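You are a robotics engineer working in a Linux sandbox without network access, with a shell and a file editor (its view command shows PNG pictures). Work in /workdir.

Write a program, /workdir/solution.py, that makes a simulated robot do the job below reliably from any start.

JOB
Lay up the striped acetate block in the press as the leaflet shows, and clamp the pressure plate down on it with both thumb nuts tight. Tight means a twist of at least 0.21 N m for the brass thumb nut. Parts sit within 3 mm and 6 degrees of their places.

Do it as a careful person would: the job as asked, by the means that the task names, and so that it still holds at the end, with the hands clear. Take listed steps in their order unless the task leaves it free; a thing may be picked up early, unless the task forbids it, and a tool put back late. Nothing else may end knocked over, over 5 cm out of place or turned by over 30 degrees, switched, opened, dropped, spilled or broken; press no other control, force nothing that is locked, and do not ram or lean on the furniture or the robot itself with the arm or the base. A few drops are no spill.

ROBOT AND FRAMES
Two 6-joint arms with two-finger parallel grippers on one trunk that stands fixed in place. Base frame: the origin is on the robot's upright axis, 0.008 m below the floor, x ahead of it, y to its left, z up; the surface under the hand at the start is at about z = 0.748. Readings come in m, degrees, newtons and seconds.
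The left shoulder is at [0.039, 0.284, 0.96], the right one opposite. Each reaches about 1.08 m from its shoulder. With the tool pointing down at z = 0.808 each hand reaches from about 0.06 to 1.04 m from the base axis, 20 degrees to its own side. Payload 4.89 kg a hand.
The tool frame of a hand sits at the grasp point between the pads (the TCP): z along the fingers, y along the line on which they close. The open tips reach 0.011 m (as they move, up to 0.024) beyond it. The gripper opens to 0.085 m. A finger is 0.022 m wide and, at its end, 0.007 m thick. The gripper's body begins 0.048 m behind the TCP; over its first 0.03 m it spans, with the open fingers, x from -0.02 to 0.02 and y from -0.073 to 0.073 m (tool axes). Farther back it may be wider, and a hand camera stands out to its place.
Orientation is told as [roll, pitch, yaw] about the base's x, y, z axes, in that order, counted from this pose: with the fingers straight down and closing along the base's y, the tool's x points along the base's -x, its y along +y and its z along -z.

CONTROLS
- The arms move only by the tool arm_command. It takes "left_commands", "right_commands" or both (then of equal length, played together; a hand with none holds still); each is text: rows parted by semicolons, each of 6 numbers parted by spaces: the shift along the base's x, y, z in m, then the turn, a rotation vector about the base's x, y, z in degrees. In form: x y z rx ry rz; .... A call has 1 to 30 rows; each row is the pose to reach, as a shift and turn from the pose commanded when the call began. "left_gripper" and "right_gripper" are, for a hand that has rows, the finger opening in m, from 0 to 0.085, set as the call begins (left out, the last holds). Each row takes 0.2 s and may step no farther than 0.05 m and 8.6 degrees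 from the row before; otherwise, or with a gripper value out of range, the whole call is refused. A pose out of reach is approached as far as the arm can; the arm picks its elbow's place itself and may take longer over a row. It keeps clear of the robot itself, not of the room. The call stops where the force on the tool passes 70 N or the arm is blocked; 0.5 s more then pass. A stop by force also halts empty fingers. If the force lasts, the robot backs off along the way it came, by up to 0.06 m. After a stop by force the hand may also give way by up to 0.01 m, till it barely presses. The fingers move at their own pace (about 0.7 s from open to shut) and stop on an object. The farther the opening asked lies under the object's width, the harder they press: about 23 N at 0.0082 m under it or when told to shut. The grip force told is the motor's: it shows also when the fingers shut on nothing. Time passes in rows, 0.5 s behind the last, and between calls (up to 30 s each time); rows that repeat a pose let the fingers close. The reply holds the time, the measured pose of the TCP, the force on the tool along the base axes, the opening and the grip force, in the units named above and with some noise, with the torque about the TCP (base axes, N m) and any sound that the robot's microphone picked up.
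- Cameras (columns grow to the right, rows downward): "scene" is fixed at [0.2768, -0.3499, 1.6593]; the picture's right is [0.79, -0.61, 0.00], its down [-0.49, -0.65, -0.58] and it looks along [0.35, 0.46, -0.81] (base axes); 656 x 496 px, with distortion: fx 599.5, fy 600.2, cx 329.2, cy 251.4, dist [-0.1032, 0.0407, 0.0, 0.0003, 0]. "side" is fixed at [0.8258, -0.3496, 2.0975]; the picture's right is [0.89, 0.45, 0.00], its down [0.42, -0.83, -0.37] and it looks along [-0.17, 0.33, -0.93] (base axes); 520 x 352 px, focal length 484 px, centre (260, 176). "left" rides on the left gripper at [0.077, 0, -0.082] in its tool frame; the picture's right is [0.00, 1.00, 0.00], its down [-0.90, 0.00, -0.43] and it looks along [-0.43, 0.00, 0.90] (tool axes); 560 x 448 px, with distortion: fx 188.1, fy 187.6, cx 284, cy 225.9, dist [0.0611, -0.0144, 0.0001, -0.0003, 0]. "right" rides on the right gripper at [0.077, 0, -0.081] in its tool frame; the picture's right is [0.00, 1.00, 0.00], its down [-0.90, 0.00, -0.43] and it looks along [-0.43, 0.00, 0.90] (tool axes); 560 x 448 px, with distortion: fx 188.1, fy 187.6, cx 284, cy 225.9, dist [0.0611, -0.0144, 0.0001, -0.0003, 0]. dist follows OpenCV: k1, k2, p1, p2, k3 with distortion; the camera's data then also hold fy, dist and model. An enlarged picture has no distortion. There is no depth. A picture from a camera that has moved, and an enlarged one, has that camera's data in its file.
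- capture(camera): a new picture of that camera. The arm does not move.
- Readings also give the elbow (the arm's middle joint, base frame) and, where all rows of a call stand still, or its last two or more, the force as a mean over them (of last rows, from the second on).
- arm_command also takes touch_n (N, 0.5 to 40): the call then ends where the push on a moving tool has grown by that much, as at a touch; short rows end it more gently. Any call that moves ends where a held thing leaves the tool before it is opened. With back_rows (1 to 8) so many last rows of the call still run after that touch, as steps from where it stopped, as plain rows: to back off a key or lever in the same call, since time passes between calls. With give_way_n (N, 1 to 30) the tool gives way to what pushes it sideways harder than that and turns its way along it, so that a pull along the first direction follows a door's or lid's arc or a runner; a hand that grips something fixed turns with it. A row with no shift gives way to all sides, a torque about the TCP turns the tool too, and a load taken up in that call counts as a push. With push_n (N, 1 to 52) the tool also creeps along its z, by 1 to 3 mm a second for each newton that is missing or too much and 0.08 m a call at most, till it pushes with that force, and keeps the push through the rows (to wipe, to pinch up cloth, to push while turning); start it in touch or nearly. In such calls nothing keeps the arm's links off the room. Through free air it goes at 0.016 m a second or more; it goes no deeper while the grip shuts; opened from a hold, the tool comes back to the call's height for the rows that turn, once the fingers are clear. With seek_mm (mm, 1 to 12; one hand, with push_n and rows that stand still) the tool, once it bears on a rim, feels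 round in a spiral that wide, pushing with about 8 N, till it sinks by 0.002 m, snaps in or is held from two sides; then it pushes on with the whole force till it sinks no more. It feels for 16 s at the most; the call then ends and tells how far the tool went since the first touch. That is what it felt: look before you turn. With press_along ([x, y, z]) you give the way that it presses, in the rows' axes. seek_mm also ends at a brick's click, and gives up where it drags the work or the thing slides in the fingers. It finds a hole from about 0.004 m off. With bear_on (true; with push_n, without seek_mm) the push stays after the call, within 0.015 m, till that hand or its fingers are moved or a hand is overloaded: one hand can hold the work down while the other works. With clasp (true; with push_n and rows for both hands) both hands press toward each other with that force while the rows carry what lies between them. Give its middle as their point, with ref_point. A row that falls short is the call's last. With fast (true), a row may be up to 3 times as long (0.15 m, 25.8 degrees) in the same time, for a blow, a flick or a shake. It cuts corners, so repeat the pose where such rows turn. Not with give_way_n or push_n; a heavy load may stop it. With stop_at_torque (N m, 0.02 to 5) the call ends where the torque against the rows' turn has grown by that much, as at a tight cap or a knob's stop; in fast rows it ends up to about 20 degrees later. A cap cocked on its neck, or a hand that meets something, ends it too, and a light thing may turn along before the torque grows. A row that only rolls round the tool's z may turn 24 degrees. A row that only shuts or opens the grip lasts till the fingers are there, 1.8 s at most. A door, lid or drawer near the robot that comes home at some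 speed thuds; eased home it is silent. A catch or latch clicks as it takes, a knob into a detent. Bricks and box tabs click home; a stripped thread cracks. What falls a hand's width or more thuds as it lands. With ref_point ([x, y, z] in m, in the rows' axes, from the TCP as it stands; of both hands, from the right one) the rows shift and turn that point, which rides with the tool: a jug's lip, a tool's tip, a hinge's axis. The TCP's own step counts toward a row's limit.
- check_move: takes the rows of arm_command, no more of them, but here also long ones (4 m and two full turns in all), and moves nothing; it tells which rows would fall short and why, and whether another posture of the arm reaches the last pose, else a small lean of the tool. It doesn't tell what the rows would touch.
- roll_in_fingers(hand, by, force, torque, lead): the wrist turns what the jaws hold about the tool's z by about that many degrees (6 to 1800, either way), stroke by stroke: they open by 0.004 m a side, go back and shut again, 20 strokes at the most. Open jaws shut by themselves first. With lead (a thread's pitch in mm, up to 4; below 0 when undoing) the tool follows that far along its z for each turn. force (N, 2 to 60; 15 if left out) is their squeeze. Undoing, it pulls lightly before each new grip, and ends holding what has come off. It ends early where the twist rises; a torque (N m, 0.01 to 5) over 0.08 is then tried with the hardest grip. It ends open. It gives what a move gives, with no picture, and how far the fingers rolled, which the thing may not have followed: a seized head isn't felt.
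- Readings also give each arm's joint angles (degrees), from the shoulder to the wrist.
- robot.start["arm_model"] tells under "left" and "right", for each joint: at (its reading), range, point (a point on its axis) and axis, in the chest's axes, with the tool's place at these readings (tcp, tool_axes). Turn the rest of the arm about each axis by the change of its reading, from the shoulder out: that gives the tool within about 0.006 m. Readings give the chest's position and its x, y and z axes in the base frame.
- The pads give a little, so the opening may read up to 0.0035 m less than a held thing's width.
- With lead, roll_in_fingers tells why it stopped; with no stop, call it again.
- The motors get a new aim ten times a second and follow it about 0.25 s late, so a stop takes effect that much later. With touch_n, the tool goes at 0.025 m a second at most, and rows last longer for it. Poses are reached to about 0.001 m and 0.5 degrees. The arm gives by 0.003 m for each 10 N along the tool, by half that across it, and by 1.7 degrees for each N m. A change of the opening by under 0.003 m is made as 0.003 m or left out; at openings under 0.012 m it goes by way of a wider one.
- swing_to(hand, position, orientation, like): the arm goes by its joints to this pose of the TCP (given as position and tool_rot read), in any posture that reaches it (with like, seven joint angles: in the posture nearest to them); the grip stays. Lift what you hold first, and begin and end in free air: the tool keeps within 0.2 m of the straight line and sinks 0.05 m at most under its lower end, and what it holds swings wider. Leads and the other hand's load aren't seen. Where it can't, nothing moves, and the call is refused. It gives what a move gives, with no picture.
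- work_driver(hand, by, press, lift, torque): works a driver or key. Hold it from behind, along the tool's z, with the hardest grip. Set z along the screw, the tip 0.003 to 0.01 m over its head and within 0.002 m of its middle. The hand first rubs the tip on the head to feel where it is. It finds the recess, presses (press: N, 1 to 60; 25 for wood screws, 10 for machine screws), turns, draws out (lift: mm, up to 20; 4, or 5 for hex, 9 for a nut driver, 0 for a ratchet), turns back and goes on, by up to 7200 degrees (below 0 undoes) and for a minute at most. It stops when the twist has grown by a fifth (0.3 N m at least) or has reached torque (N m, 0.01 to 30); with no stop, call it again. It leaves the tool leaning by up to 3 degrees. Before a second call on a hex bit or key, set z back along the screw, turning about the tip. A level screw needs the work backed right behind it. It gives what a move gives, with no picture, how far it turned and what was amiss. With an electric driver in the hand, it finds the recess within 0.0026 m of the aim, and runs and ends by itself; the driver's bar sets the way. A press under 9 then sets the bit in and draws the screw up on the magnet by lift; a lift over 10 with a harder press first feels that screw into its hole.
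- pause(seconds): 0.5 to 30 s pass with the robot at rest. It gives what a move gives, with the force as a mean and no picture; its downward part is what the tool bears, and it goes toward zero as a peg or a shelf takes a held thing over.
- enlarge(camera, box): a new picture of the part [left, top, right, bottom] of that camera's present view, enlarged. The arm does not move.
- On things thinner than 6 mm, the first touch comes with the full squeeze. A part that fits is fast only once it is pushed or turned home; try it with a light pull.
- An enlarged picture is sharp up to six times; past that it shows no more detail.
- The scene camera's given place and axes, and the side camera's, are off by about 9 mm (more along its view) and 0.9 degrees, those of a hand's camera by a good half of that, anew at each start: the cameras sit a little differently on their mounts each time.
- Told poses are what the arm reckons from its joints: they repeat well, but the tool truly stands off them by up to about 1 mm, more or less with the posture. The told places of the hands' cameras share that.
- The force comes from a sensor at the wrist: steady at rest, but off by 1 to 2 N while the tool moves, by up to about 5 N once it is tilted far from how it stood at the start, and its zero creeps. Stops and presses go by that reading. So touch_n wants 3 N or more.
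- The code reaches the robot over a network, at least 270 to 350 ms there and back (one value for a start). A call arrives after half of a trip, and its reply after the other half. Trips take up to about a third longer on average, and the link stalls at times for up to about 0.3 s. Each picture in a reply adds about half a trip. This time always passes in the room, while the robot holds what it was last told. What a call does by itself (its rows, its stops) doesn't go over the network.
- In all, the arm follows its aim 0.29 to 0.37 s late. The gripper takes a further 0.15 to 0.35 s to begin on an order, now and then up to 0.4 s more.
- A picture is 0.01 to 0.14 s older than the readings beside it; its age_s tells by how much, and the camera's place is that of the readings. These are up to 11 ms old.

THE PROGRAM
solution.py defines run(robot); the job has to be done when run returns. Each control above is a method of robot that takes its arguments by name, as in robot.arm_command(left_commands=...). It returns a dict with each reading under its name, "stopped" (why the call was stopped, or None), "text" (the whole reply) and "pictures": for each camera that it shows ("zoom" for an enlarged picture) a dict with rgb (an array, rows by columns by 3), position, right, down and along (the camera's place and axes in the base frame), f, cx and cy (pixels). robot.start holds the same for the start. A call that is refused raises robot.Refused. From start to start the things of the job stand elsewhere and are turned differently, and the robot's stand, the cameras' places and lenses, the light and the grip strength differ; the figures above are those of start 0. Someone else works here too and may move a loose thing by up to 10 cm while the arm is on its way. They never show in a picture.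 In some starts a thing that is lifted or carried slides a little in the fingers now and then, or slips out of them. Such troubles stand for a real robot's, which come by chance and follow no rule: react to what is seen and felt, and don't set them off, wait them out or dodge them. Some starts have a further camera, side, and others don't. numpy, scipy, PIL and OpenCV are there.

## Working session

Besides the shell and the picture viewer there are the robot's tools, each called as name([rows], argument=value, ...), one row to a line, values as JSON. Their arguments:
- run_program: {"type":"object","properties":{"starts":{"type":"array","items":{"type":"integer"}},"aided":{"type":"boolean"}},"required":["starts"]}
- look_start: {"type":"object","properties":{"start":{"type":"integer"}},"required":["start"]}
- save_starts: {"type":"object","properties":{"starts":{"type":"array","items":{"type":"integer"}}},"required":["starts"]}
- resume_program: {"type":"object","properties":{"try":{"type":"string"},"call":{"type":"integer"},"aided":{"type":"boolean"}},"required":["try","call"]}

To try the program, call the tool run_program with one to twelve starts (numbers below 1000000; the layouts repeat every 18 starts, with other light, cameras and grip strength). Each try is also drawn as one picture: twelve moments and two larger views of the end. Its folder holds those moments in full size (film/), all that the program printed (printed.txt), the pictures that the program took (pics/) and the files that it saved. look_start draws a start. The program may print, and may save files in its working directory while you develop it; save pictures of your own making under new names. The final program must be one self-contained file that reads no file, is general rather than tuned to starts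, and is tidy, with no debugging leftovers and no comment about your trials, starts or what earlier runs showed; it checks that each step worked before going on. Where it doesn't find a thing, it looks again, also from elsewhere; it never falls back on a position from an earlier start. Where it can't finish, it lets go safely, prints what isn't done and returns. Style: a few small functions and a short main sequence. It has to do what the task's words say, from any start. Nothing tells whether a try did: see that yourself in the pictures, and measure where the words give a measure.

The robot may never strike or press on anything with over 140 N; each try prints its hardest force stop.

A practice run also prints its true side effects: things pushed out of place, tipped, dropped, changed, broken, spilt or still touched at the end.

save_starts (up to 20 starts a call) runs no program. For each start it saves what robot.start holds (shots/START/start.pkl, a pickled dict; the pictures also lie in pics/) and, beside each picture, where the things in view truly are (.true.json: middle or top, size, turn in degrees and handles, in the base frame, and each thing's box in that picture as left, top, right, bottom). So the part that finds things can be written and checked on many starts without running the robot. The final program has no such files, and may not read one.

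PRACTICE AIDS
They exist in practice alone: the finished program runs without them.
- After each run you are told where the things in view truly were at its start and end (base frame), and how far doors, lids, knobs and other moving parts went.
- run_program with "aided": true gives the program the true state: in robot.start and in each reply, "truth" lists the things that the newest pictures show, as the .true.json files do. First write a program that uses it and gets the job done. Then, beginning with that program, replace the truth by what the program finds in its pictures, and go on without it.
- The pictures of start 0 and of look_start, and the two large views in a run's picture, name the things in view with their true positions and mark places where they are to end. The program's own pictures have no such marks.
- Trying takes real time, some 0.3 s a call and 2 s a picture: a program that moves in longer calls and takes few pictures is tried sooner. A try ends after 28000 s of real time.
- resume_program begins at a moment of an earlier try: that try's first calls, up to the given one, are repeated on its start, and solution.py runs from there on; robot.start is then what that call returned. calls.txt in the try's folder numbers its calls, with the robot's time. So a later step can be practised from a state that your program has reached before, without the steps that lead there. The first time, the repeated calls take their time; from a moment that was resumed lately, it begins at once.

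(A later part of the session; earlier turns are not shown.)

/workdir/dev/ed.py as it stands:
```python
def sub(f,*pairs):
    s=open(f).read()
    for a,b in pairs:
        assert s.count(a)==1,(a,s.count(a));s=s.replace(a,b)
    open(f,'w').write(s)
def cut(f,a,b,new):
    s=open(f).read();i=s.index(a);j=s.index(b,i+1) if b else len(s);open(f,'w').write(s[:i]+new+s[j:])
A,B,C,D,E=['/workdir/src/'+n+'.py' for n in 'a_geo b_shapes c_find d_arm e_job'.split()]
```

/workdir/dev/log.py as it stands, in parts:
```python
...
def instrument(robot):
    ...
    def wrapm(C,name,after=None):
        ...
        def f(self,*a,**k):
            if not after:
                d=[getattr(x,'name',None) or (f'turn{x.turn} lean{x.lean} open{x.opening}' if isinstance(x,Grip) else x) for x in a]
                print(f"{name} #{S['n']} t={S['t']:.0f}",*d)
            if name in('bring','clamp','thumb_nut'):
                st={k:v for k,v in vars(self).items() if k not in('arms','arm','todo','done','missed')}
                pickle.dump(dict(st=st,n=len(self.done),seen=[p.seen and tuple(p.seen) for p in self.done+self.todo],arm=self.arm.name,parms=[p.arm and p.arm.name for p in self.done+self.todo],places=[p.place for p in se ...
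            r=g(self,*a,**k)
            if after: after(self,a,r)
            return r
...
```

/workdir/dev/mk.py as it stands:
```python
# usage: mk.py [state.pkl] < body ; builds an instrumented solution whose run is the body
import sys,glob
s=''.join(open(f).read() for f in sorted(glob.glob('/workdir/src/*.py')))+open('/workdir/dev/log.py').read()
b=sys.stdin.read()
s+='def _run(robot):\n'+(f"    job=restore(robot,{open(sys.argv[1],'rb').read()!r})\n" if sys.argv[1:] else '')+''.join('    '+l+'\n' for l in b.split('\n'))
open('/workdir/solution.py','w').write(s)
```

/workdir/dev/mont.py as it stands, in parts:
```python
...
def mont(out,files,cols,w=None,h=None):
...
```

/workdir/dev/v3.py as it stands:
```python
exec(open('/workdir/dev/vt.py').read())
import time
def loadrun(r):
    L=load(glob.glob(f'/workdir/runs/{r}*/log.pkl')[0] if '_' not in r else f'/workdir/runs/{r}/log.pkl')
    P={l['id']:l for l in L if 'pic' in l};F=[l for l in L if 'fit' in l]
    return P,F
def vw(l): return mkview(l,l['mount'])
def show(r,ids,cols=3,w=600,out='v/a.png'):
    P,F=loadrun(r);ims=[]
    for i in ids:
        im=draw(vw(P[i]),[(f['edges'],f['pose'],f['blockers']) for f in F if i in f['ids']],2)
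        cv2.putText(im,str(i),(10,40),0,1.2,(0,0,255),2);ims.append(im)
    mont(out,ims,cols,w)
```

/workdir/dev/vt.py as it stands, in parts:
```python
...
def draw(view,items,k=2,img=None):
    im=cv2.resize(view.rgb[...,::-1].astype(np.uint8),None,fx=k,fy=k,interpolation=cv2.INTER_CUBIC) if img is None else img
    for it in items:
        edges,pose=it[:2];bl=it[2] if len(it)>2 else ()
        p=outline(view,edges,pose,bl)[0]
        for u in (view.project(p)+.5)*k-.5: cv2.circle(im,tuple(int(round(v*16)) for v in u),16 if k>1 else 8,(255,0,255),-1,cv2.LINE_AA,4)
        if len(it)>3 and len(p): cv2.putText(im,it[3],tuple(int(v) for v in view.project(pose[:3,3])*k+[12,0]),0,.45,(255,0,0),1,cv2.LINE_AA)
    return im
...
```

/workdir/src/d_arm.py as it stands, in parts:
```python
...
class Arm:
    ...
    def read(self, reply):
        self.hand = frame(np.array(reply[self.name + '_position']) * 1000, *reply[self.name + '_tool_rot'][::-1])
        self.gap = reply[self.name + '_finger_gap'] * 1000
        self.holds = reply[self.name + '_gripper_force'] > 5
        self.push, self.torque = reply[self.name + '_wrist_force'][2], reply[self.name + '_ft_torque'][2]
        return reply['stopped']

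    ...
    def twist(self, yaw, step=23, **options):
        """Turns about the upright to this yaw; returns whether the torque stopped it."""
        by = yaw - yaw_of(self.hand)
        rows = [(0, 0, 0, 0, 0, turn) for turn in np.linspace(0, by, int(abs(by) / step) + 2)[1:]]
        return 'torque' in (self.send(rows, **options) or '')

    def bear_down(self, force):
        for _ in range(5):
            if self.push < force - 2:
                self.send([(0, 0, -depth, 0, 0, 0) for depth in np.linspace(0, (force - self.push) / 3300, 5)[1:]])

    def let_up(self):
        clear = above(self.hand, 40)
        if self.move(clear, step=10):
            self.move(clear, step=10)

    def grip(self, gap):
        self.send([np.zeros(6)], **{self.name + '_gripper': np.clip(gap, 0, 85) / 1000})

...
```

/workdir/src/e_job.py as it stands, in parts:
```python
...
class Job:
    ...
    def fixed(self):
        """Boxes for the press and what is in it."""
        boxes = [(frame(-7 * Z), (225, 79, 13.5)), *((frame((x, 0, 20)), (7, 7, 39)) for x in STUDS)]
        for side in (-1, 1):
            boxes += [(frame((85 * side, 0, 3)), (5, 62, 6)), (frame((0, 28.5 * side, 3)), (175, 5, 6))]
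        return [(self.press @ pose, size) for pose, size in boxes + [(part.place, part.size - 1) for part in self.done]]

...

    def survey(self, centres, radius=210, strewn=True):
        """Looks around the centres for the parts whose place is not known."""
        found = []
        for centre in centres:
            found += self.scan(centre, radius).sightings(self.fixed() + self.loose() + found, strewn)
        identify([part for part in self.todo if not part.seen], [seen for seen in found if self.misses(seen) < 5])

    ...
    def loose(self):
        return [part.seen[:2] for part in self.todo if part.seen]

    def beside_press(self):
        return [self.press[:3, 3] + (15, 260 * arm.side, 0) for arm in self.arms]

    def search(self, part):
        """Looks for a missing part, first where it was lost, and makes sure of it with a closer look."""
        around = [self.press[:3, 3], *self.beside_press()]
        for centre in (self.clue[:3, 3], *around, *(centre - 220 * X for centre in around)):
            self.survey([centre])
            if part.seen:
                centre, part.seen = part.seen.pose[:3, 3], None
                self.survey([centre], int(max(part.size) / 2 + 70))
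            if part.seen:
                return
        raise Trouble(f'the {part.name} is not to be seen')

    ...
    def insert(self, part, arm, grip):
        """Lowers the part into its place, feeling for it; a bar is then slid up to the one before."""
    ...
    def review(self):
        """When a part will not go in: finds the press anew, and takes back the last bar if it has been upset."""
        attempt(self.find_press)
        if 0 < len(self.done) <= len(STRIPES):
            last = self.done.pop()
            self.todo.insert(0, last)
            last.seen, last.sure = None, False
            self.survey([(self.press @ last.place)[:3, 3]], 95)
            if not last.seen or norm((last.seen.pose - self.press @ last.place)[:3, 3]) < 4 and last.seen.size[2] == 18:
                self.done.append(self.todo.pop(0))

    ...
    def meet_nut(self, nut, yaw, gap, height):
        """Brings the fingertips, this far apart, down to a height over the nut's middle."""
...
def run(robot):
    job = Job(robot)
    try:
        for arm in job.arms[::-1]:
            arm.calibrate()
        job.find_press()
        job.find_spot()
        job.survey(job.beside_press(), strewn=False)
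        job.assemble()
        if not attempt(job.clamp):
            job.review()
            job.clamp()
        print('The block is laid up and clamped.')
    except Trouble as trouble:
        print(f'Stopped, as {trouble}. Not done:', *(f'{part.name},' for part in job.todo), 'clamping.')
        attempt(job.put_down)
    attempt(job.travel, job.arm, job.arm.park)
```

```bash
cd /workdir && for r in 033_start{109,112,119,124,125} 039_start{111,115,118}; do echo -n "$r grip $(grep -m1 "gripper': 0.028" runs/$r/out.txt | awk '{print $NF}') nutgrip $(grep -m1 "gripper': 0.025" runs/$r/out.txt | awk '{print $NF}') "; grep "^   twist" runs/$r/out.txt | awk '{printf "%d ", $2*100}' | cut -c1-100; done; grep -l roll_in_fingers runs/*/solution.py; sed -n '/^def _run/,$p' runs/027_start40/solution.py | cut -c1-220 | tail -22; grep RES runs/027_start40/out.txt | cut -c1-200 | head -40
```

```text
033_start109 grip 42.9 nutgrip 19.3 28 25 23 26 -7 34 17 27 28 28 25 28 
033_start112 grip 30.9 nutgrip 18.4 28 20 28 30 
033_start119 grip 41.0 nutgrip 17.2 27 27 31 27 
033_start124 grip 24.5 nutgrip 18.8 7 27 1 26 30 24 27 28 
033_start125 grip 31.9 nutgrip 18.7 30 28 30 31 
039_start111 grip 22.8 nutgrip 17.9 -2 4 27 -1 3 21 -1 22 22 10 25 26 28 -2 2 -1 28 22 28 21 28 5 1 24 -12 -14 23 -1 22 1 -1 27 28 -19 1
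039_start115 grip 37.0 nutgrip 20.9 12 26 17 12 22 1 17 2 31 32 -1 28 26 30 
039_start118 grip 39.8 nutgrip 19.4 19 9 31 0 18 25 23 22 31 26 
runs/006_start0/solution.py
runs/008_start0/solution.py
runs/009_start0/solution.py
def _run(robot):
    job=restore(robot,b'\x80\x04\x95\xb5\x14\x00\x00\x00\x00\x00\x00}\x94(\x8c\x02st\x94}\x94(\x8c\x05press\x94\x8c\x16numpy._core.multiarray\x94\x8c\x0c_reconstruct\x94\x93\x94\x8c\x05numpy\x94\x8c\x07ndarray\x94\x93\x9
    def yaw():
        r=robot.capture(camera='scene');return [t['yaw'] for t in r['truth'] if t['name'][:5]=='brass']
    job.arm.grip(40)
    nuts=job.done[-2:]
    for n in nuts: n.place[2,3]=34.5;n.note(job.press@n.place)
    job.release()
    for n in nuts: job.turn_nut(n,56,30,2,.3)
    print('RES',yaw())
    def th(k,gap,F,step=2,by=20):
        arm=job.meet_nut(nuts[k],by,gap,7)
        arm.bear_down(F);p=arm.push
        s=arm.twist(-by,step);g=arm.gap;T=[arm.torque,arm.push]
        for _ in range(3): arm.read(robot.pause(seconds=.5));T.append(arm.torque)
        arm.move(above(arm.hand,55),step=10)
        print('RES',k,gap,F,step,'F',p,g,T,arm.torque,yaw())
    for F in (30,30,30,36,36,36,42,42):
        th(0,15,F);th(1,15,F)
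    th(1,15,20,by=-10);th(1,15,26,by=-10);th(1,15,32,by=-10)
    for F in (42,50,58): th(1,15,F)
    
RES [-176.0]
RES 0 15 30 2 F 28.4 15.5 [0.23, 26.2, 0.17, 0.16, 0.17] 0.01 [-176.0]
RES 1 15 30 2 F 29.0 15.2 [0.22, 27.3, 0.22, 0.21, 0.22] 0.0 [160.0]
RES 0 15 30 2 F 28.2 15.2 [0.24, 25.9, 0.23, 0.23, 0.22] 0.0 [160.0]
RES 1 15 30 2 F 29.1 15.2 [0.29, 26.7, 0.23, 0.24, 0.24] -0.01 [153.0]
RES 0 15 30 2 F 28.3 15.2 [0.27, 26.6, 0.25, 0.28, 0.27] -0.01 [153.0]
RES 1 15 30 2 F 28.5 15.2 [0.26, 27.1, 0.22, 0.22, 0.23] 0.0 [150.0]
RES 0 15 36 2 F 35.1 16.8 [0.31, 32.5, 0.09, 0.07, 0.1] -0.01 [150.0]
RES 1 15 36 2 F 34.0 10.9 [0.12, 31.0, -0.01, 0.02, 0.03] 0.0 [149.0]
RES 0 15 36 2 F 34.4 10.6 [-0.15, 32.7, 0.04, 0.03, 0.05] 0.0 [149.0]
RES 1 15 36 2 F 34.4 15.5 [0.27, 33.6, 0.27, 0.26, 0.24] -0.02 [143.0]
RES 0 15 36 2 F 35.0 15.5 [0.34, 33.4, 0.32, 0.3, 0.32] 0.0 [143.0]
RES 1 15 36 2 F 36.5 15.2 [0.3, 34.3, 0.31, 0.28, 0.26] 0.0 [141.0]
RES 0 15 42 2 F 40.0 15.5 [0.39, 37.1, 0.36, 0.36, 0.35] -0.02 [141.0]
RES 1 15 42 2 F 40.6 15.8 [0.4, 38.1, 0.36, 0.33, 0.32] 0.0 [137.0]
RES 0 15 42 2 F 40.0 26.1 [0.22, 39.0, 0.03, 0.05, 0.03] 0.0 [137.0]
RES 1 15 42 2 F 41.1 17.5 [0.29, 37.5, 0.05, 0.04, 0.01] 0.01 [135.0]
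RES 1 15 20 2 F 19.0 15.5 [-0.16, 19.0, -0.17, -0.15, -0.15] -0.02 [135.0]
RES 1 15 26 2 F 24.5 15.2 [-0.16, 23.7, -0.22, -0.22, -0.22] -0.01 [135.0]
RES 1 15 32 2 F 30.6 15.5 [-0.21, 29.6, -0.21, -0.21, -0.2] -0.01 [136.0]
RES 1 15 42 2 F 40.5 18.2 [0.1, 37.0, 0.09, 0.04, 0.02] 0.0 [135.0]
RES 1 15 50 2 F 48.3 15.8 [0.18, 45.8, 0.32, 0.06, 0.06] -0.01 [131.0]
RES 1 15 58 2 F 56.7 21.5 [0.03, 5.3, 0.0, 0.02, 0.02] 0.0 [130.0]
```

```bash
cd /workdir && tail -22 runs/039_start114/out.txt | grep -v "^survey" | cut -c1-200 | head -8; sed -n '/^DROP thumb/,$p' runs/039_start116/out.txt | grep -v "^survey" | cut -c1-200; python - <<'EOF'
exec(open('/workdir/dev/v3.py').read())
ims=[]
for r in ('039_start114','039_start116'):
    P,F=loadrun(r);n=max(P)-20
    for i in (n,n+1,n+2): ims.append(draw(vw(P[i]),[],2));print(r,i)
mont('v/a.png',ims,3,640)
EOF
```

```text
   #622 l {'gripper': 0.038} [793.3 429.9 770.   -0.2   0.  -89.4] F [-0.3, 0.5, 0.0] T 0.0 gap 49.9 27.9 
insert #622 t=1462 orange bar left turn0 lean0 open58.0
DROP orange bar [728.9 267.6 839.3   1.2 -28.9 -68.1] [('orang', [767.0, 291.0, 744.0], 90), ('orang', [851.0, 84.0, 756.0], 0)]
Mishap: dropped on purpose.
bring #628 t=1472 orange bar
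search #628 t=1472 orange bar
   ora- bro[803. 387. 748.]b cre[781. 304. 748.]b bla[ 822. -171.  748.]b pre[879. 384. 753.]p thu[ 896. -130.  747.]n thu[ 899. -210.  747.]n
   ora- bro[803. 387. 748.]b cre[781. 304. 748.]b bla[ 822. -171.  748.]b pre[879. 384. 753.]p thu[ 896. -130.  747.]n thu[ 899. -210.  747.]n
DROP thumb nut [736.3  11.1 858.4  -0.2  -0.2 -27.2] [('brass', [768.0, -177.0, 762.0], 0)]
Mishap: dropped on purpose.
bring #642 t=1439 thumb nut
search #642 t=1439 thumb nut
   thu[641. -55. 756.]u thu[ 767. -177.  759.]n
   thu[641. -56. 756.]u thu[ 767. -177.  759.]n
   fit <genexpr> pic130 q=0.75 [ 0.1 -0.3 -4.2 -0.   0.  -0. ] orang [-43.7 -95.2 -20.2] 180
   fit <genexpr> pic130 q=0.78 [ 0.6 -0.3 -0.9  0.   0.  -0. ] orang [-43.3 -95.2 -21. ] 180
   fit <genexpr> pic130 q=0.92 [ 0.5 -0.3 -1.  -0.  -0.  -0. ] orang [-43.4 -95.2 -17. ] 180
   fit <genexpr> pic130 q=0.88 [-0.1 -0.3 -4.  -0.  -0.  -0. ] orang [-43.9 -95.2 -16. ] 180
pick #667 t=1523 thumb nut right turn0 lean-20 open42.0
   fit inspect pic131 q=0.92 [ 0.2 -0.1  0.5 -0.  -0.  -0. ] orang [-43.2 -95.3 -16.5] 180
   #674 r {'gripper': 0.018} [633.7 -56.3 774.9   0.2 -20.2   0. ] F [0.9, -0.6, 0.8] T 0.01 gap 29.6 35.8 
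set_aside #674 t=1535 thumb nut right turn0 lean-20 open42.0
DROP thumb nut [333.2  52.4 853.8   1.1  58.5 -90. ] [('brass', [768.0, -177.0, 762.0], 0)]
Mishap: dropped on purpose.
bring #680 t=1547 thumb nut
search #680 t=1547 thumb nut
   thu- thu[ 767. -177.  759.]n
   thu- thu[ 767. -177.  759.]n
   thu- thu[ 767. -177.  759.]n
   thu- thu[ 767. -177.  759.]n
   thu- thu[ 767. -177.  759.]n
   thu- thu[ 767. -177.  759.]n
   thu- thu[ 767. -177.  759.]n
Stopped, as the thumb nut is not to be seen. Not done: thumb nut, thumb nut, clamping.
END real 1969
039_start114 123
039_start114 124
039_start114 125
039_start116 132
039_start116 133
039_start116 134
```

View /workdir/v/a.png

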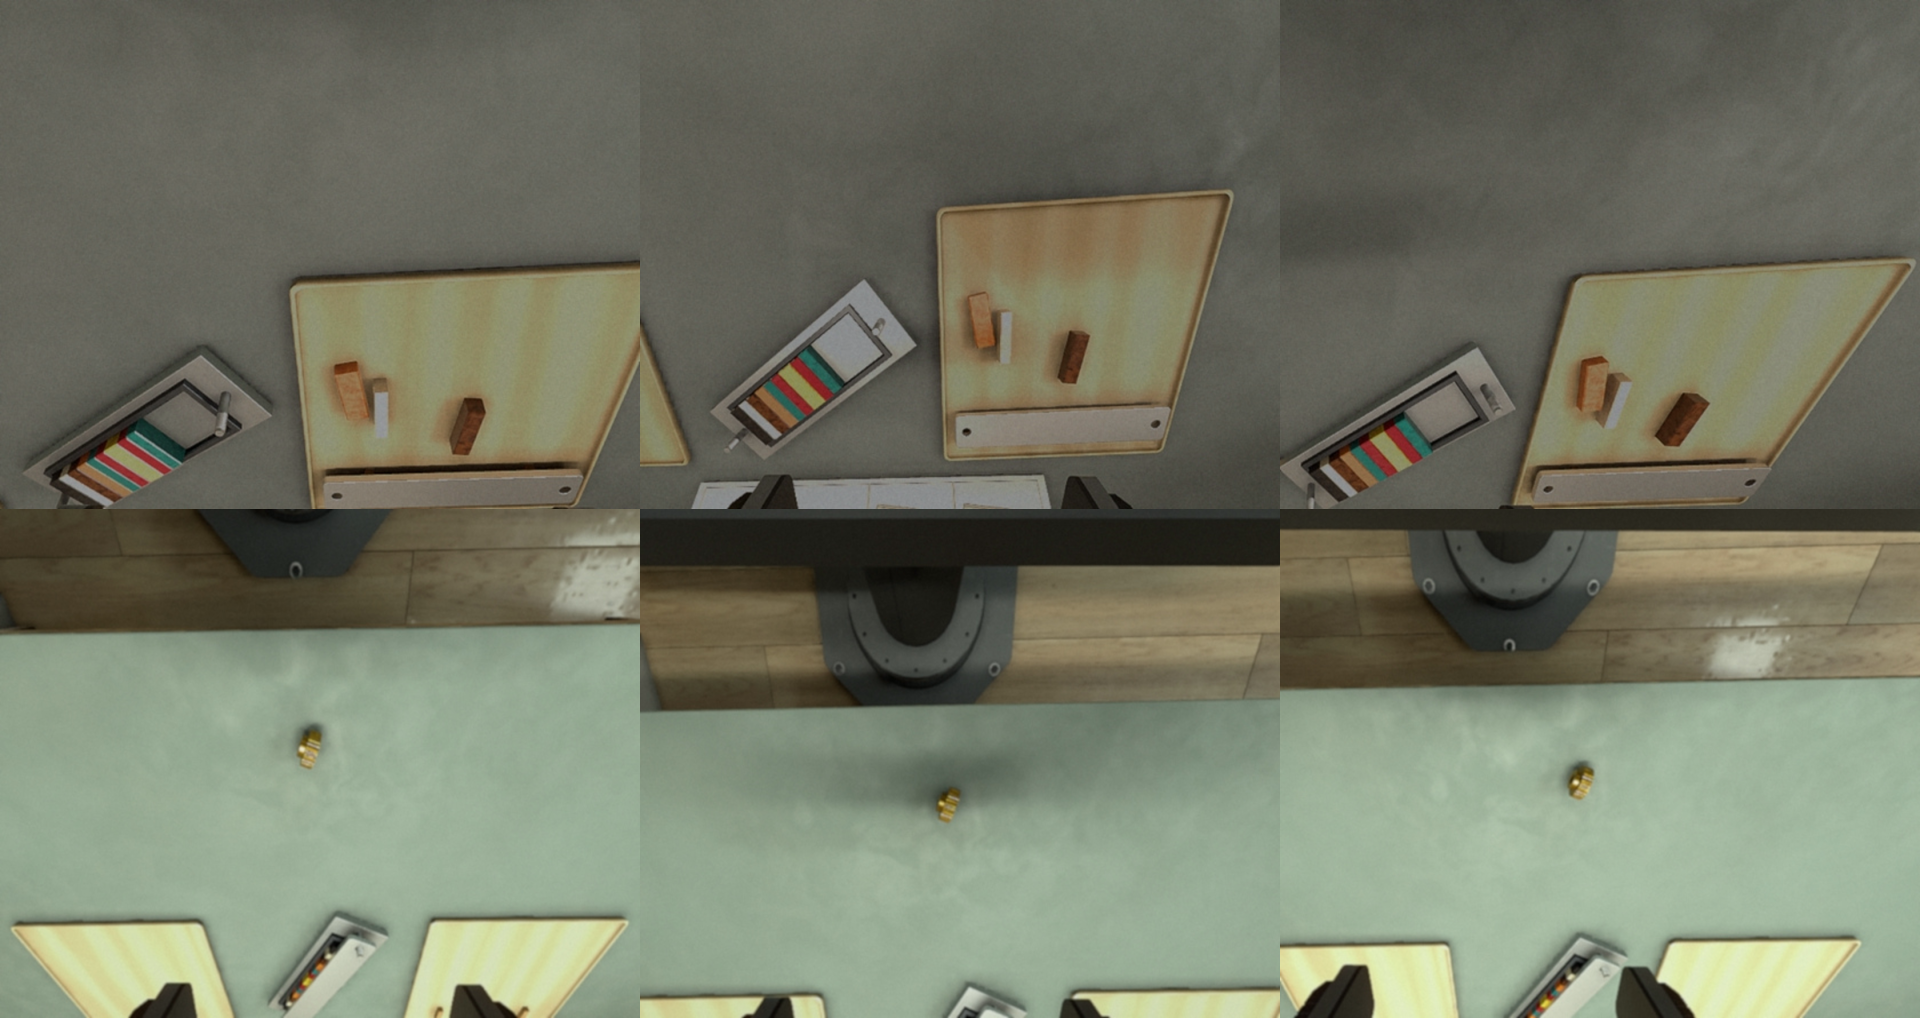

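```bash
cd /workdir && cat > /tmp/e.py <<'EOF'
import sys; sys.path.insert(0,'/workdir/dev')
from ed import *
sub(E,('''    def survey(self, centres, radius=210, strewn=True):
        """Looks around the centres for the parts whose place is not known."""
''','''    def survey(self, centres, known, radius=210, strewn=True):
        """Looks around the centres, between the known boxes, for the parts whose place is not known."""
'''),
("self.fixed() + self.loose() + found, strewn","self.fixed() + known + found, strewn"),
("""        for centre in (self.clue[:3, 3], *around, *(centre - 220 * X for centre in around)):
            self.survey([centre])
""","""        centres = [self.clue[:3, 3], *around, *(centre - 220 * X for centre in around)]
        for known, centre in itertools.product((self.loose(), []), centres):
            self.survey([centre], known)
"""),
("self.survey([centre], int(max","self.survey([centre], known, int(max"),
("[:3, 3]], 95)","[:3, 3]], self.loose(), 95)"),
("job.survey(job.beside_press(), strewn=False)","job.survey(job.beside_press(), [], strewn=False)"))
sub('/workdir/dev/log.py',("if isinstance(x,Grip) else x) for x in a]","if isinstance(x,Grip) else x) for x in (a[::2] if name=='survey' else a)]"))
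EOF
python /tmp/e.py; python dev/mk.py runs/039_start111/state1205.pkl <<'EOF'
def yaw(arm):
    r=robot.capture(camera=arm.name);return [round(t['yaw']) for t in r['truth'] if 'nut' in t['name']]
def th(k,gap,F,step,y0=20):
    nut=job.done[-2+k];arm=job.meet_nut(nut,y0,gap,7.5);zero=arm.torque;arm.bear_down(F);o=f'{arm.push:.0f}N g{arm.gap:.0f}'
    for y in (y0-20,y0-40):
        arm.twist(y,step);o+=f' {100*(arm.torque-zero):.0f}'
    o+=f' g{arm.gap:.0f} {arm.push:.0f}N';arm.let_up();return o
for gap,F,step in ((15,25,4),(17.5,25,4),(15,28,4),(17.5,28,4),(12,31,4),(15,31,2),(19,25,4),(17,31,4)):
    job.arm.grip(40)
    print('RES',gap,F,step,'|',' | '.join(th(k%2,gap,F,step) for k in range(6)),yaw(job.arm))
EOF
```

```text
(no output)
```

resume_program(try="039_start111", call=1205, aided=true)

```text
start 111: the program ran to its end; ended at 3796 s after 525 calls; force stops 0; side effects: none; picture: runs/040_start111/film.png
truly, at the start (base frame, m): acetate press middle [0.685, 0.106, 0.773], turned -40.0 degrees; black acetate bar middle [0.581, -0.209, 0.76], turned -96.0 degrees; cream acetate bar middle [0.596, 0.391, 0.76], turned -91.0 degrees; brown acetate bar middle [0.661, -0.214, 0.76], turned -92.0 degrees; orange acetate bar middle [0.677, 0.435, 0.76], turned -93.0 degrees; teal acetate bar middle [0.598, 0.482, 0.76], turned -91.0 degrees; red acetate bar middle [0.571, -0.054, 0.76], turned -71.0 degrees; yellow acetate bar middle [0.686, 0.29, 0.76], turned -128.0 degrees; red acetate bar middle [0.597, 0.437, 0.76], turned -91.0 degrees; teal acetate bar middle [0.668, -0.094, 0.76], turned -92.0 degrees; orange acetate bar middle [0.665, 0.386, 0.76], turned 94.0 degrees; brown acetate bar middle [0.596, 0.345, 0.76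], turned -91.0 degrees; cream acetate bar middle [0.669, -0.056, 0.76], turned -124.0 degrees; black acetate bar middle [0.645, -0.143, 0.76], turned 161.0 degrees; pressure plate middle [0.761, 0.388, 0.765], turned -91.0 degrees; brass thumb nut middle [0.752, -0.119, 0.758], turned -94.0 degrees
truly, at the end (base frame, m): acetate press middle [0.686, 0.106, 0.773], turned -40.0 degrees; black acetate bar middle [0.743, 0.058, 0.769], turned 140.0 degrees; cream acetate bar middle [0.734, 0.066, 0.769], turned 140.0 degrees; brown acetate bar middle [0.648, 0.138, 0.769], turned 140.0 degrees; orange acetate bar middle [0.715, 0.082, 0.769], turned 140.0 degrees; teal acetate bar middle [0.706, 0.089, 0.769], turned 140.0 degrees; red acetate bar middle [0.676, 0.114, 0.769], turned -40.0 degrees; yellow acetate bar middle [0.687, 0.106, 0.769], turned -40.0 degrees; red acetate bar middle [0.698, 0.097, 0.769], turned 140.0 degrees; teal acetate bar middle [0.667, 0.122, 0.769], turned 140.0 degrees; orange acetate bar middle [0.658, 0.129, 0.769], turned 140.0 degrees; brown acetate bar middle [0.725, 0.073, 0.769], turned 140.0 degrees; cream acetate bar middle [0.639, 0.145, 0.769], turned 140.0 degrees; black acetate bar middle [0.629, 0.154, 0.769], turned 140.0 degrees; pressure plate middle [0.686, 0.106, 0.782], turned 140.0 degrees; brass thumb nut middle [0.762, 0.042, 0.793], turned 172.0 degrees
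```

```bash
cd /workdir; grep "RES\|Trace\|Error\|Trouble" runs/040_start111/out.txt | cut -c1-250
```

```text
RES 15 25 4 | 24N g16 3 -11 g9 23N | 25N g16 -14 18 g15 24N | 24N g16 23 19 g16 23N | 23N g16 18 17 g15 21N | 24N g16 22 21 g16 24N | 23N g15 21 18 g15 24N [176]
RES 17.5 25 4 | 24N g18 23 -1 g19 24N | 24N g13 2 15 g11 24N | 25N g18 23 24 g18 24N | 24N g18 20 19 g18 23N | 24N g18 24 26 g18 24N | 25N g18 22 21 g18 25N [175]
RES 15 28 4 | 27N g16 22 18 g16 26N | 26N g15 21 24 g15 26N | 26N g16 25 22 g15 24N | 28N g16 21 20 g15 27N | 27N g15 25 25 g15 26N | 27N g16 21 24 g15 25N [174]
RES 17.5 28 4 | 26N g14 1 1 g20 28N | 27N g12 5 -3 g12 25N | 26N g18 21 27 g18 27N | 27N g18 25 20 g18 27N | 28N g18 23 25 g18 27N | 27N g18 23 24 g18 26N [174]
RES 12 31 4 | 29N g12 28 1 g15 29N | 30N g13 25 26 g13 28N | 30N g12 23 -13 g5 30N | 30N g12 25 22 g12 30N | 30N g12 22 -1 g12 29N | 29N g12 25 23 g12 30N [173]
RES 15 31 2 | 31N g16 26 26 g16 31N | 31N g10 0 19 g16 30N | 29N g16 28 29 g15 30N | 31N g15 23 26 g16 32N | 31N g15 28 21 g16 30N | 29N g16 28 29 g15 30N [172]
RES 19 25 4 | 25N g15 -3 2 g19 5N | 25N g21 -4 2 g15 24N | 24N g16 17 23 g14 25N | 25N g20 22 20 g20 24N | 24N g18 22 21 g18 24N | 24N g15 18 21 g19 24N [172]
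RES 17 31 4 | 29N g18 24 19 g18 30N | 29N g19 -4 3 g18 5N | 29N g19 0 2 g16 4N | 29N g17 27 26 g18 28N | 30N g17 25 2 g12 5N | 32N g15 -2 0 g17 5N [172]
```

```bash
cd /workdir && wc -l src/*.py && cat src/a_geo.py src/b_shapes.py
```

```text
  195 src/a_geo.py
   62 src/b_shapes.py
  145 src/c_find.py
  116 src/d_arm.py
  378 src/e_job.py
  896 total
"""Lays up the striped acetate block in the press and clamps it. Lengths are in mm, angles in degrees."""
import itertools
from collections import namedtuple

import cv2
import numpy as np
from scipy.ndimage import distance_transform_edt, gaussian_filter1d, maximum_filter
from scipy.optimize import linear_sum_assignment
from scipy.spatial.transform import Rotation

X, Y, Z = AXES = np.eye(3)
STRIPES = 'black cream brown orange teal red yellow red teal orange brown cream black'.split()
# Width of each bar, and the hue, saturation and value of its top.
BARS = {'black': (14, (20, 0.18, 0.22)), 'cream': (10, (50, 0.13, 0.96)), 'brown': (14, (22, 0.68, 0.46)),
        'orange': (12, (28, 0.76, 0.93)), 'teal': (11, (178, 0.7, 0.64)), 'red': (12, (0, 0.78, 0.84)),
        'yellow': (16, (56, 0.59, 0.94))}
PLATE, NUT, POCKET, STUDS, CHAMFER = (224, 40, 8), (30, 30, 15), 164, (100, -100), 0.9
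NUT_SEAT, LEAD, TORQUE, TRAY = 33.5, 1.25, 0.24, 5
# Height over the table, pitch and roll of the plate: on its rests, on the table, and on or against the press.
PLATE_LIES = ((15, 0, 0), (0, 0, 0), (6, 0, 0), (32, 0, 0), (54, 0, 0), (10, 0, 30), (10, 6, 0), (24, 12, 0), (43, 6, 0))
UPTURNED = 'upturned nut'

Sighting = namedtuple('Sighting', 'pose size kind score colour')


def frame(position=(0, 0, 0), yaw=0, pitch=0, roll=0):
    pose = np.eye(4)
    pose[:3, :3] = Rotation.from_euler('xyz', [roll, pitch, yaw], degrees=True).as_matrix()
    pose[:3, 3] = position
    return pose


def to_world(pose, points):
    return np.asarray(points) @ pose[:3, :3].T + pose[:3, 3]


def to_local(pose, points):
    return (points - pose[:3, 3]) @ pose[:3, :3]


def yaw_of(pose):
    return np.degrees(np.arctan2(-pose[0, 1], pose[1, 1]))


def wrap(angle, period=180):
    return (angle + period / 2) % period - period / 2


def norm(vectors):
    return np.linalg.norm(vectors, axis=-1)


def tip_depth(gap):
    """How far the fingertips reach beyond the TCP at this opening."""
    return np.sqrt(57.15 ** 2 - (gap / 2 - 5.7) ** 2) - 32.6


def box_edges(size, centre=(0, 0, 0), step=3):
    """Samples along a box's edges: point, tangent, and the normals of the two faces that meet there."""
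    size, rows = np.array(size, float), []
    for axis, s, t in itertools.product(range(3), (-1, 1), (-1, 1)):
        a, b, c = np.roll(AXES, -axis, axis=0)
        for u in np.linspace(-1, 1, int(np.clip(size[axis] / step, 5, 24)) + 2)[1:-1]:
            rows.append((centre + (u * a + s * b + t * c) * size / 2, a, s * b, t * c))
    return np.array(rows)


def ring_edges(radius, centre, face=None, count=16):
    """Samples along a level circle: the rim of a cylinder's given face, or else a mark seen all round."""
    spokes = [np.cos(a) * X + np.sin(a) * Y for a in np.arange(count) * 2 * np.pi / count]
    return np.array([(centre + radius * n, np.cross(Z, n), *((Z, -Z) if face is None else (n, face))) for n in spokes])


def hidden(eye, points, boxes):
    """Which points have one of the boxes (pose, size) between them and the eye."""
    result = np.zeros(len(points), bool)
    for pose, size in boxes:
        start = to_local(pose, eye)
        half = np.array(size) / 2
        cuts = (np.array([-half, half])[:, None] - start) / (to_local(pose, points) - start + 1e-9)
        enter, leave = cuts.min(0).max(1), cuts.max(0).min(1)
        result |= (enter < leave) & (enter < 1) & (leave > 0)
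    return result


def hand_boxes(hand, gap):
    """The gripper's body, fingers and links, a little oversize."""
    tip, boxes = -tip_depth(gap), [(hand @ frame((0, 0, 80)), (62, 90, 64))]
    for side in (-1, 1):
        for out, up, size in ((3.8, 19, (23, 8.6, 39)), (9, 34, (17, 14, 40)), (22, 60, (34, 44, 44))):
            boxes.append((hand @ frame((0, side * (gap / 2 + out), tip + up)), size))
    return boxes


class View:
    """A pinhole picture with its camera's pose and the boxes that stand in its way."""

    def __init__(self, picture, mount, blockers):
        self.rgb = picture['rgb'].astype(np.float32)
        told = frame(np.array(picture['position']) * 1000)
        told[:3, :3] = np.transpose([picture[axis] for axis in ('right', 'down', 'along')])
        self.camera, self.blockers = told @ mount, blockers
        self.eye, self.f = self.camera[:3, 3], picture['f']
        self.centre = np.array([picture['cx'], picture['cy']]) - 0.5

    def project(self, points):
        local = to_local(self.camera, points)
        return local[..., :2] / np.maximum(local[..., 2:], 1) * self.f + self.centre

    def colours(self, points):
        return cv2.remap(self.rgb, self.project(points).astype(np.float32), None, cv2.INTER_LINEAR,
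                         borderMode=cv2.BORDER_REPLICATE)

    def shows(self, points, blockers=()):
        pixels = self.project(points)
        inside = ((pixels > 4) & (pixels < np.array(self.rgb.shape[1::-1]) - 5)).all(1)
        return inside & ~hidden(self.eye, points, [*self.blockers, *blockers])


def outline(view, edges, pose, blockers):
    """The visible silhouette: its points, tangents and outward directions across the line of sight."""
    points, tangents, first, second = (edges @ pose[:3, :3].T).swapaxes(0, 1)
    points = points + pose[:3, 3]
    sight = points - view.eye
    across = np.cross(tangents, sight)
    across /= norm(across)[:, None] * np.where((across * (first + second)).sum(1) < 0, -1, 1)[:, None]
    keep = ((first * sight).sum(1) * (second * sight).sum(1) < 0) & view.shows(points, blockers)
    bevel = CHAMFER * np.minimum((across * first).sum(1), (across * second).sum(1)).clip(0)
    return (points - across * bevel[:, None])[keep], tangents[keep], across[keep]


def edge_profiles(views, edges, pose, blockers, spread, steps):
    """Edge strength in steps across the silhouette, and by how many steps each pose change moves it."""
    strengths, levers = [np.zeros((0, 2 * steps + 1))], [np.zeros((0, 6))]
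    for view in views:
        points, tangents, across = outline(view, edges, pose, blockers)
        if len(points):
            local = across @ pose[:3, :3]
            lever = np.c_[local, np.radians(np.cross(to_local(pose, points), local))]
            pixel = 1 / norm(view.project(points + across) - view.project(points))[:, None]
            step = np.maximum(pixel / 2, norm(lever * spread)[:, None] / 12).clip(0.16)
            line = points[:, None] + np.arange(-steps, steps + 1)[:, None] * (across * step)[:, None]
            colours = np.mean([view.colours(line + (k * pixel * tangents)[:, None]) for k in range(-2, 3)], axis=0)
            strengths.append(2 * norm(gaussian_filter1d(colours, 1.6, axis=1, order=1, mode='nearest')))
            levers.append(lever / step)
    return np.concatenate(strengths), np.concatenate(levers)


def nudged(pose, change):
    return pose @ frame(change[:3], *change[:2:-1])


TRIALS = np.random.default_rng(0).normal(size=(4000, 6)) * np.linspace(0, 2, 4000)[:, None] ** 0.25


def fit(views, edges, start, spread, blockers=()):
    """Lays a shape on the pictures' edges, as far from start as spread (mm, degrees; its own axes) allows.

    Returns its pose and the share of its outline that lies on an edge."""
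    spread = np.array(spread, float) + 1e-6
    strength, lever = edge_profiles(views, edges, start, blockers, spread, 40)
    if len(lever) < 12:
        return start, 0
    merit, change = gaussian_filter1d(np.sqrt(strength), 1.5, axis=1), np.zeros(6)
    for trials in (TRIALS * spread, TRIALS[::4] * spread / 3):
        moves = ((change + trials) @ lever.T + 40.5).astype(int).clip(0, 80)
        change = change + trials[merit[np.arange(len(lever)), moves].mean(1).argmax()]
    for coarse, steps in ((0.8, 8), (0.3, 8), (0, 8), (0, 7)):
        strength, lever = edge_profiles(views, edges, nudged(start, change), blockers, spread * coarse, steps)
        if len(lever) < 12:
            return start, 0
        peak = strength[:, 1:-1].argmax(1) + 1
        before, top, after = (strength[np.arange(len(peak)), peak + k] for k in (-1, 0, 1))
        offset = peak - steps + ((after - before) / (2 * (2 * top - before - after).clip(1e-6))).clip(-1, 1)
        wanted = offset + lever @ change
        for scale in np.linspace(4, 2, 4):
            weight = (top / 8).clip(0, 1) ** 2 / (1 + ((wanted - lever @ change) / scale) ** 2) ** 2 / 9
            change = np.linalg.solve(lever.T * weight @ lever + np.diag(spread ** -2), lever.T * weight @ wanted)
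    return nudged(start, change), np.mean((abs(wanted - lever @ change) < 2.5) * np.interp(top, (4, 10), (0, 1)))


def corners_of(pose, size):
    return to_world(pose, np.array(list(itertools.product((-0.5, 0.5), repeat=3))) * size)


def best_of(fits):
    return max(fits, key=lambda result: result[1])


def levelled(pose):
    return frame(pose[:3, 3], yaw_of(pose))


def above(pose, height):
    return frame(height * Z) @ pose


def pad_edges(gap):
    """The lines that the hand's camera sees on the two finger pads."""
    lines = np.array([[(-10, 2, 2), (-10, 5, 2)], [(-6, 0, 0), (6, 0, 0)], [(11, 0, 6), (11, 0, 34)],
                      [(-11, 6.5, 5), (-11, 6.5, 34)], [(-11, 1.5, 6), (-11, 1.5, 34)], [(-11, 2.5, 37.5), (-11, 5.5, 37.5)]])
    return np.array([((point + (0, gap / 2, -tip_depth(gap))) * (1, side, 1), (b - a) / norm(b - a), Z, -Z)
                     for side in (-1, 1) for a, b in lines for point in np.linspace(a, b, 10)])


def press_edges():
    """The press's upper edges, about the middle of the pocket's floor."""
    pocket = box_edges((164, 51, 6.7), (0, 0, 3.35))
    pocket[:, 2:, :2] *= -1
    edges = np.concatenate([box_edges((226, 80, 14), (0, 0, -7)), box_edges((176, 63, 6.7), (0, 0, 3.35)), pocket,
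                            *(ring_edges(3, (x, 0, 40), count=8) for x in STUDS)])
    return edges[edges[:, 0, 2] > -1]


def part_edges(kind, size):
    if 'nut' in kind:
        top = 3.5 if kind == UPTURNED else 7.5
        return np.concatenate([ring_edges(15, top * Z, Z, 32), ring_edges(15, (top - 11) * Z, -Z, 32), ring_edges(4.5, 7.5 * Z)])
    if kind == 'plate':
        return np.concatenate([box_edges((222.6, 38.6, 8)), *(ring_edges(5.3, (x, 0, 4)) for x in STUDS)])
    return box_edges(size)


class Part:
    """A bar, the plate or a nut: its place in the press, and where it was last seen."""

    def __init__(self, name, size, place, colour=None):
        self.name, self.kind, self.size = name, name.split()[-1], np.array(size, float)
        self.place, self.colour = frame(place), colour
        self.seen, self.sure, self.arm = None, True, None

    def note(self, pose, size=None, kind=None):
        """Remembers where the part is; a rough size tells which way up a bar is."""
        size = self.size if size is None else np.sort(self.size)[np.argsort(np.argsort(size))]
        self.seen = Sighting(pose, size, kind or self.kind, 1, self.colour)

    def mismatch(self, sighting):
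        """How badly a sighting suits this part."""
        if self.kind not in sighting.kind:
            return 1e3
        misses = [max(0.85 - sighting.score, 0) / 0.11]
        if self.kind == 'bar':
            hue, saturation, value = np.transpose([self.colour, sighting.colour])
            misses += [wrap(np.ptp(hue), 360) * min(saturation) ** 2 / 3, np.ptp(saturation) / 0.12,
                       np.ptp(np.log(value + 0.1)) / 0.17, (min(sighting.size) - self.size[0]) / 1.5]
        return norm(misses) ** 2


def parts_list():
    """The parts in the leaflet's order, the bars from the far end of the pocket to the near one."""
    parts, end = [], POCKET / 2
    for name in STRIPES:
        width, colour = BARS[name]
        parts.append(Part(name + ' bar', (width, 50, 18), (end - width / 2, 0, 9), colour))
        end -= width
    parts[-1].place[0, 3] -= (end + POCKET / 2) / 2
    return [*parts, Part('pressure plate', PLATE, (0, 0, 22)), *(Part('thumb nut', NUT, (x, 0, 41.5)) for x in STUDS)]
```

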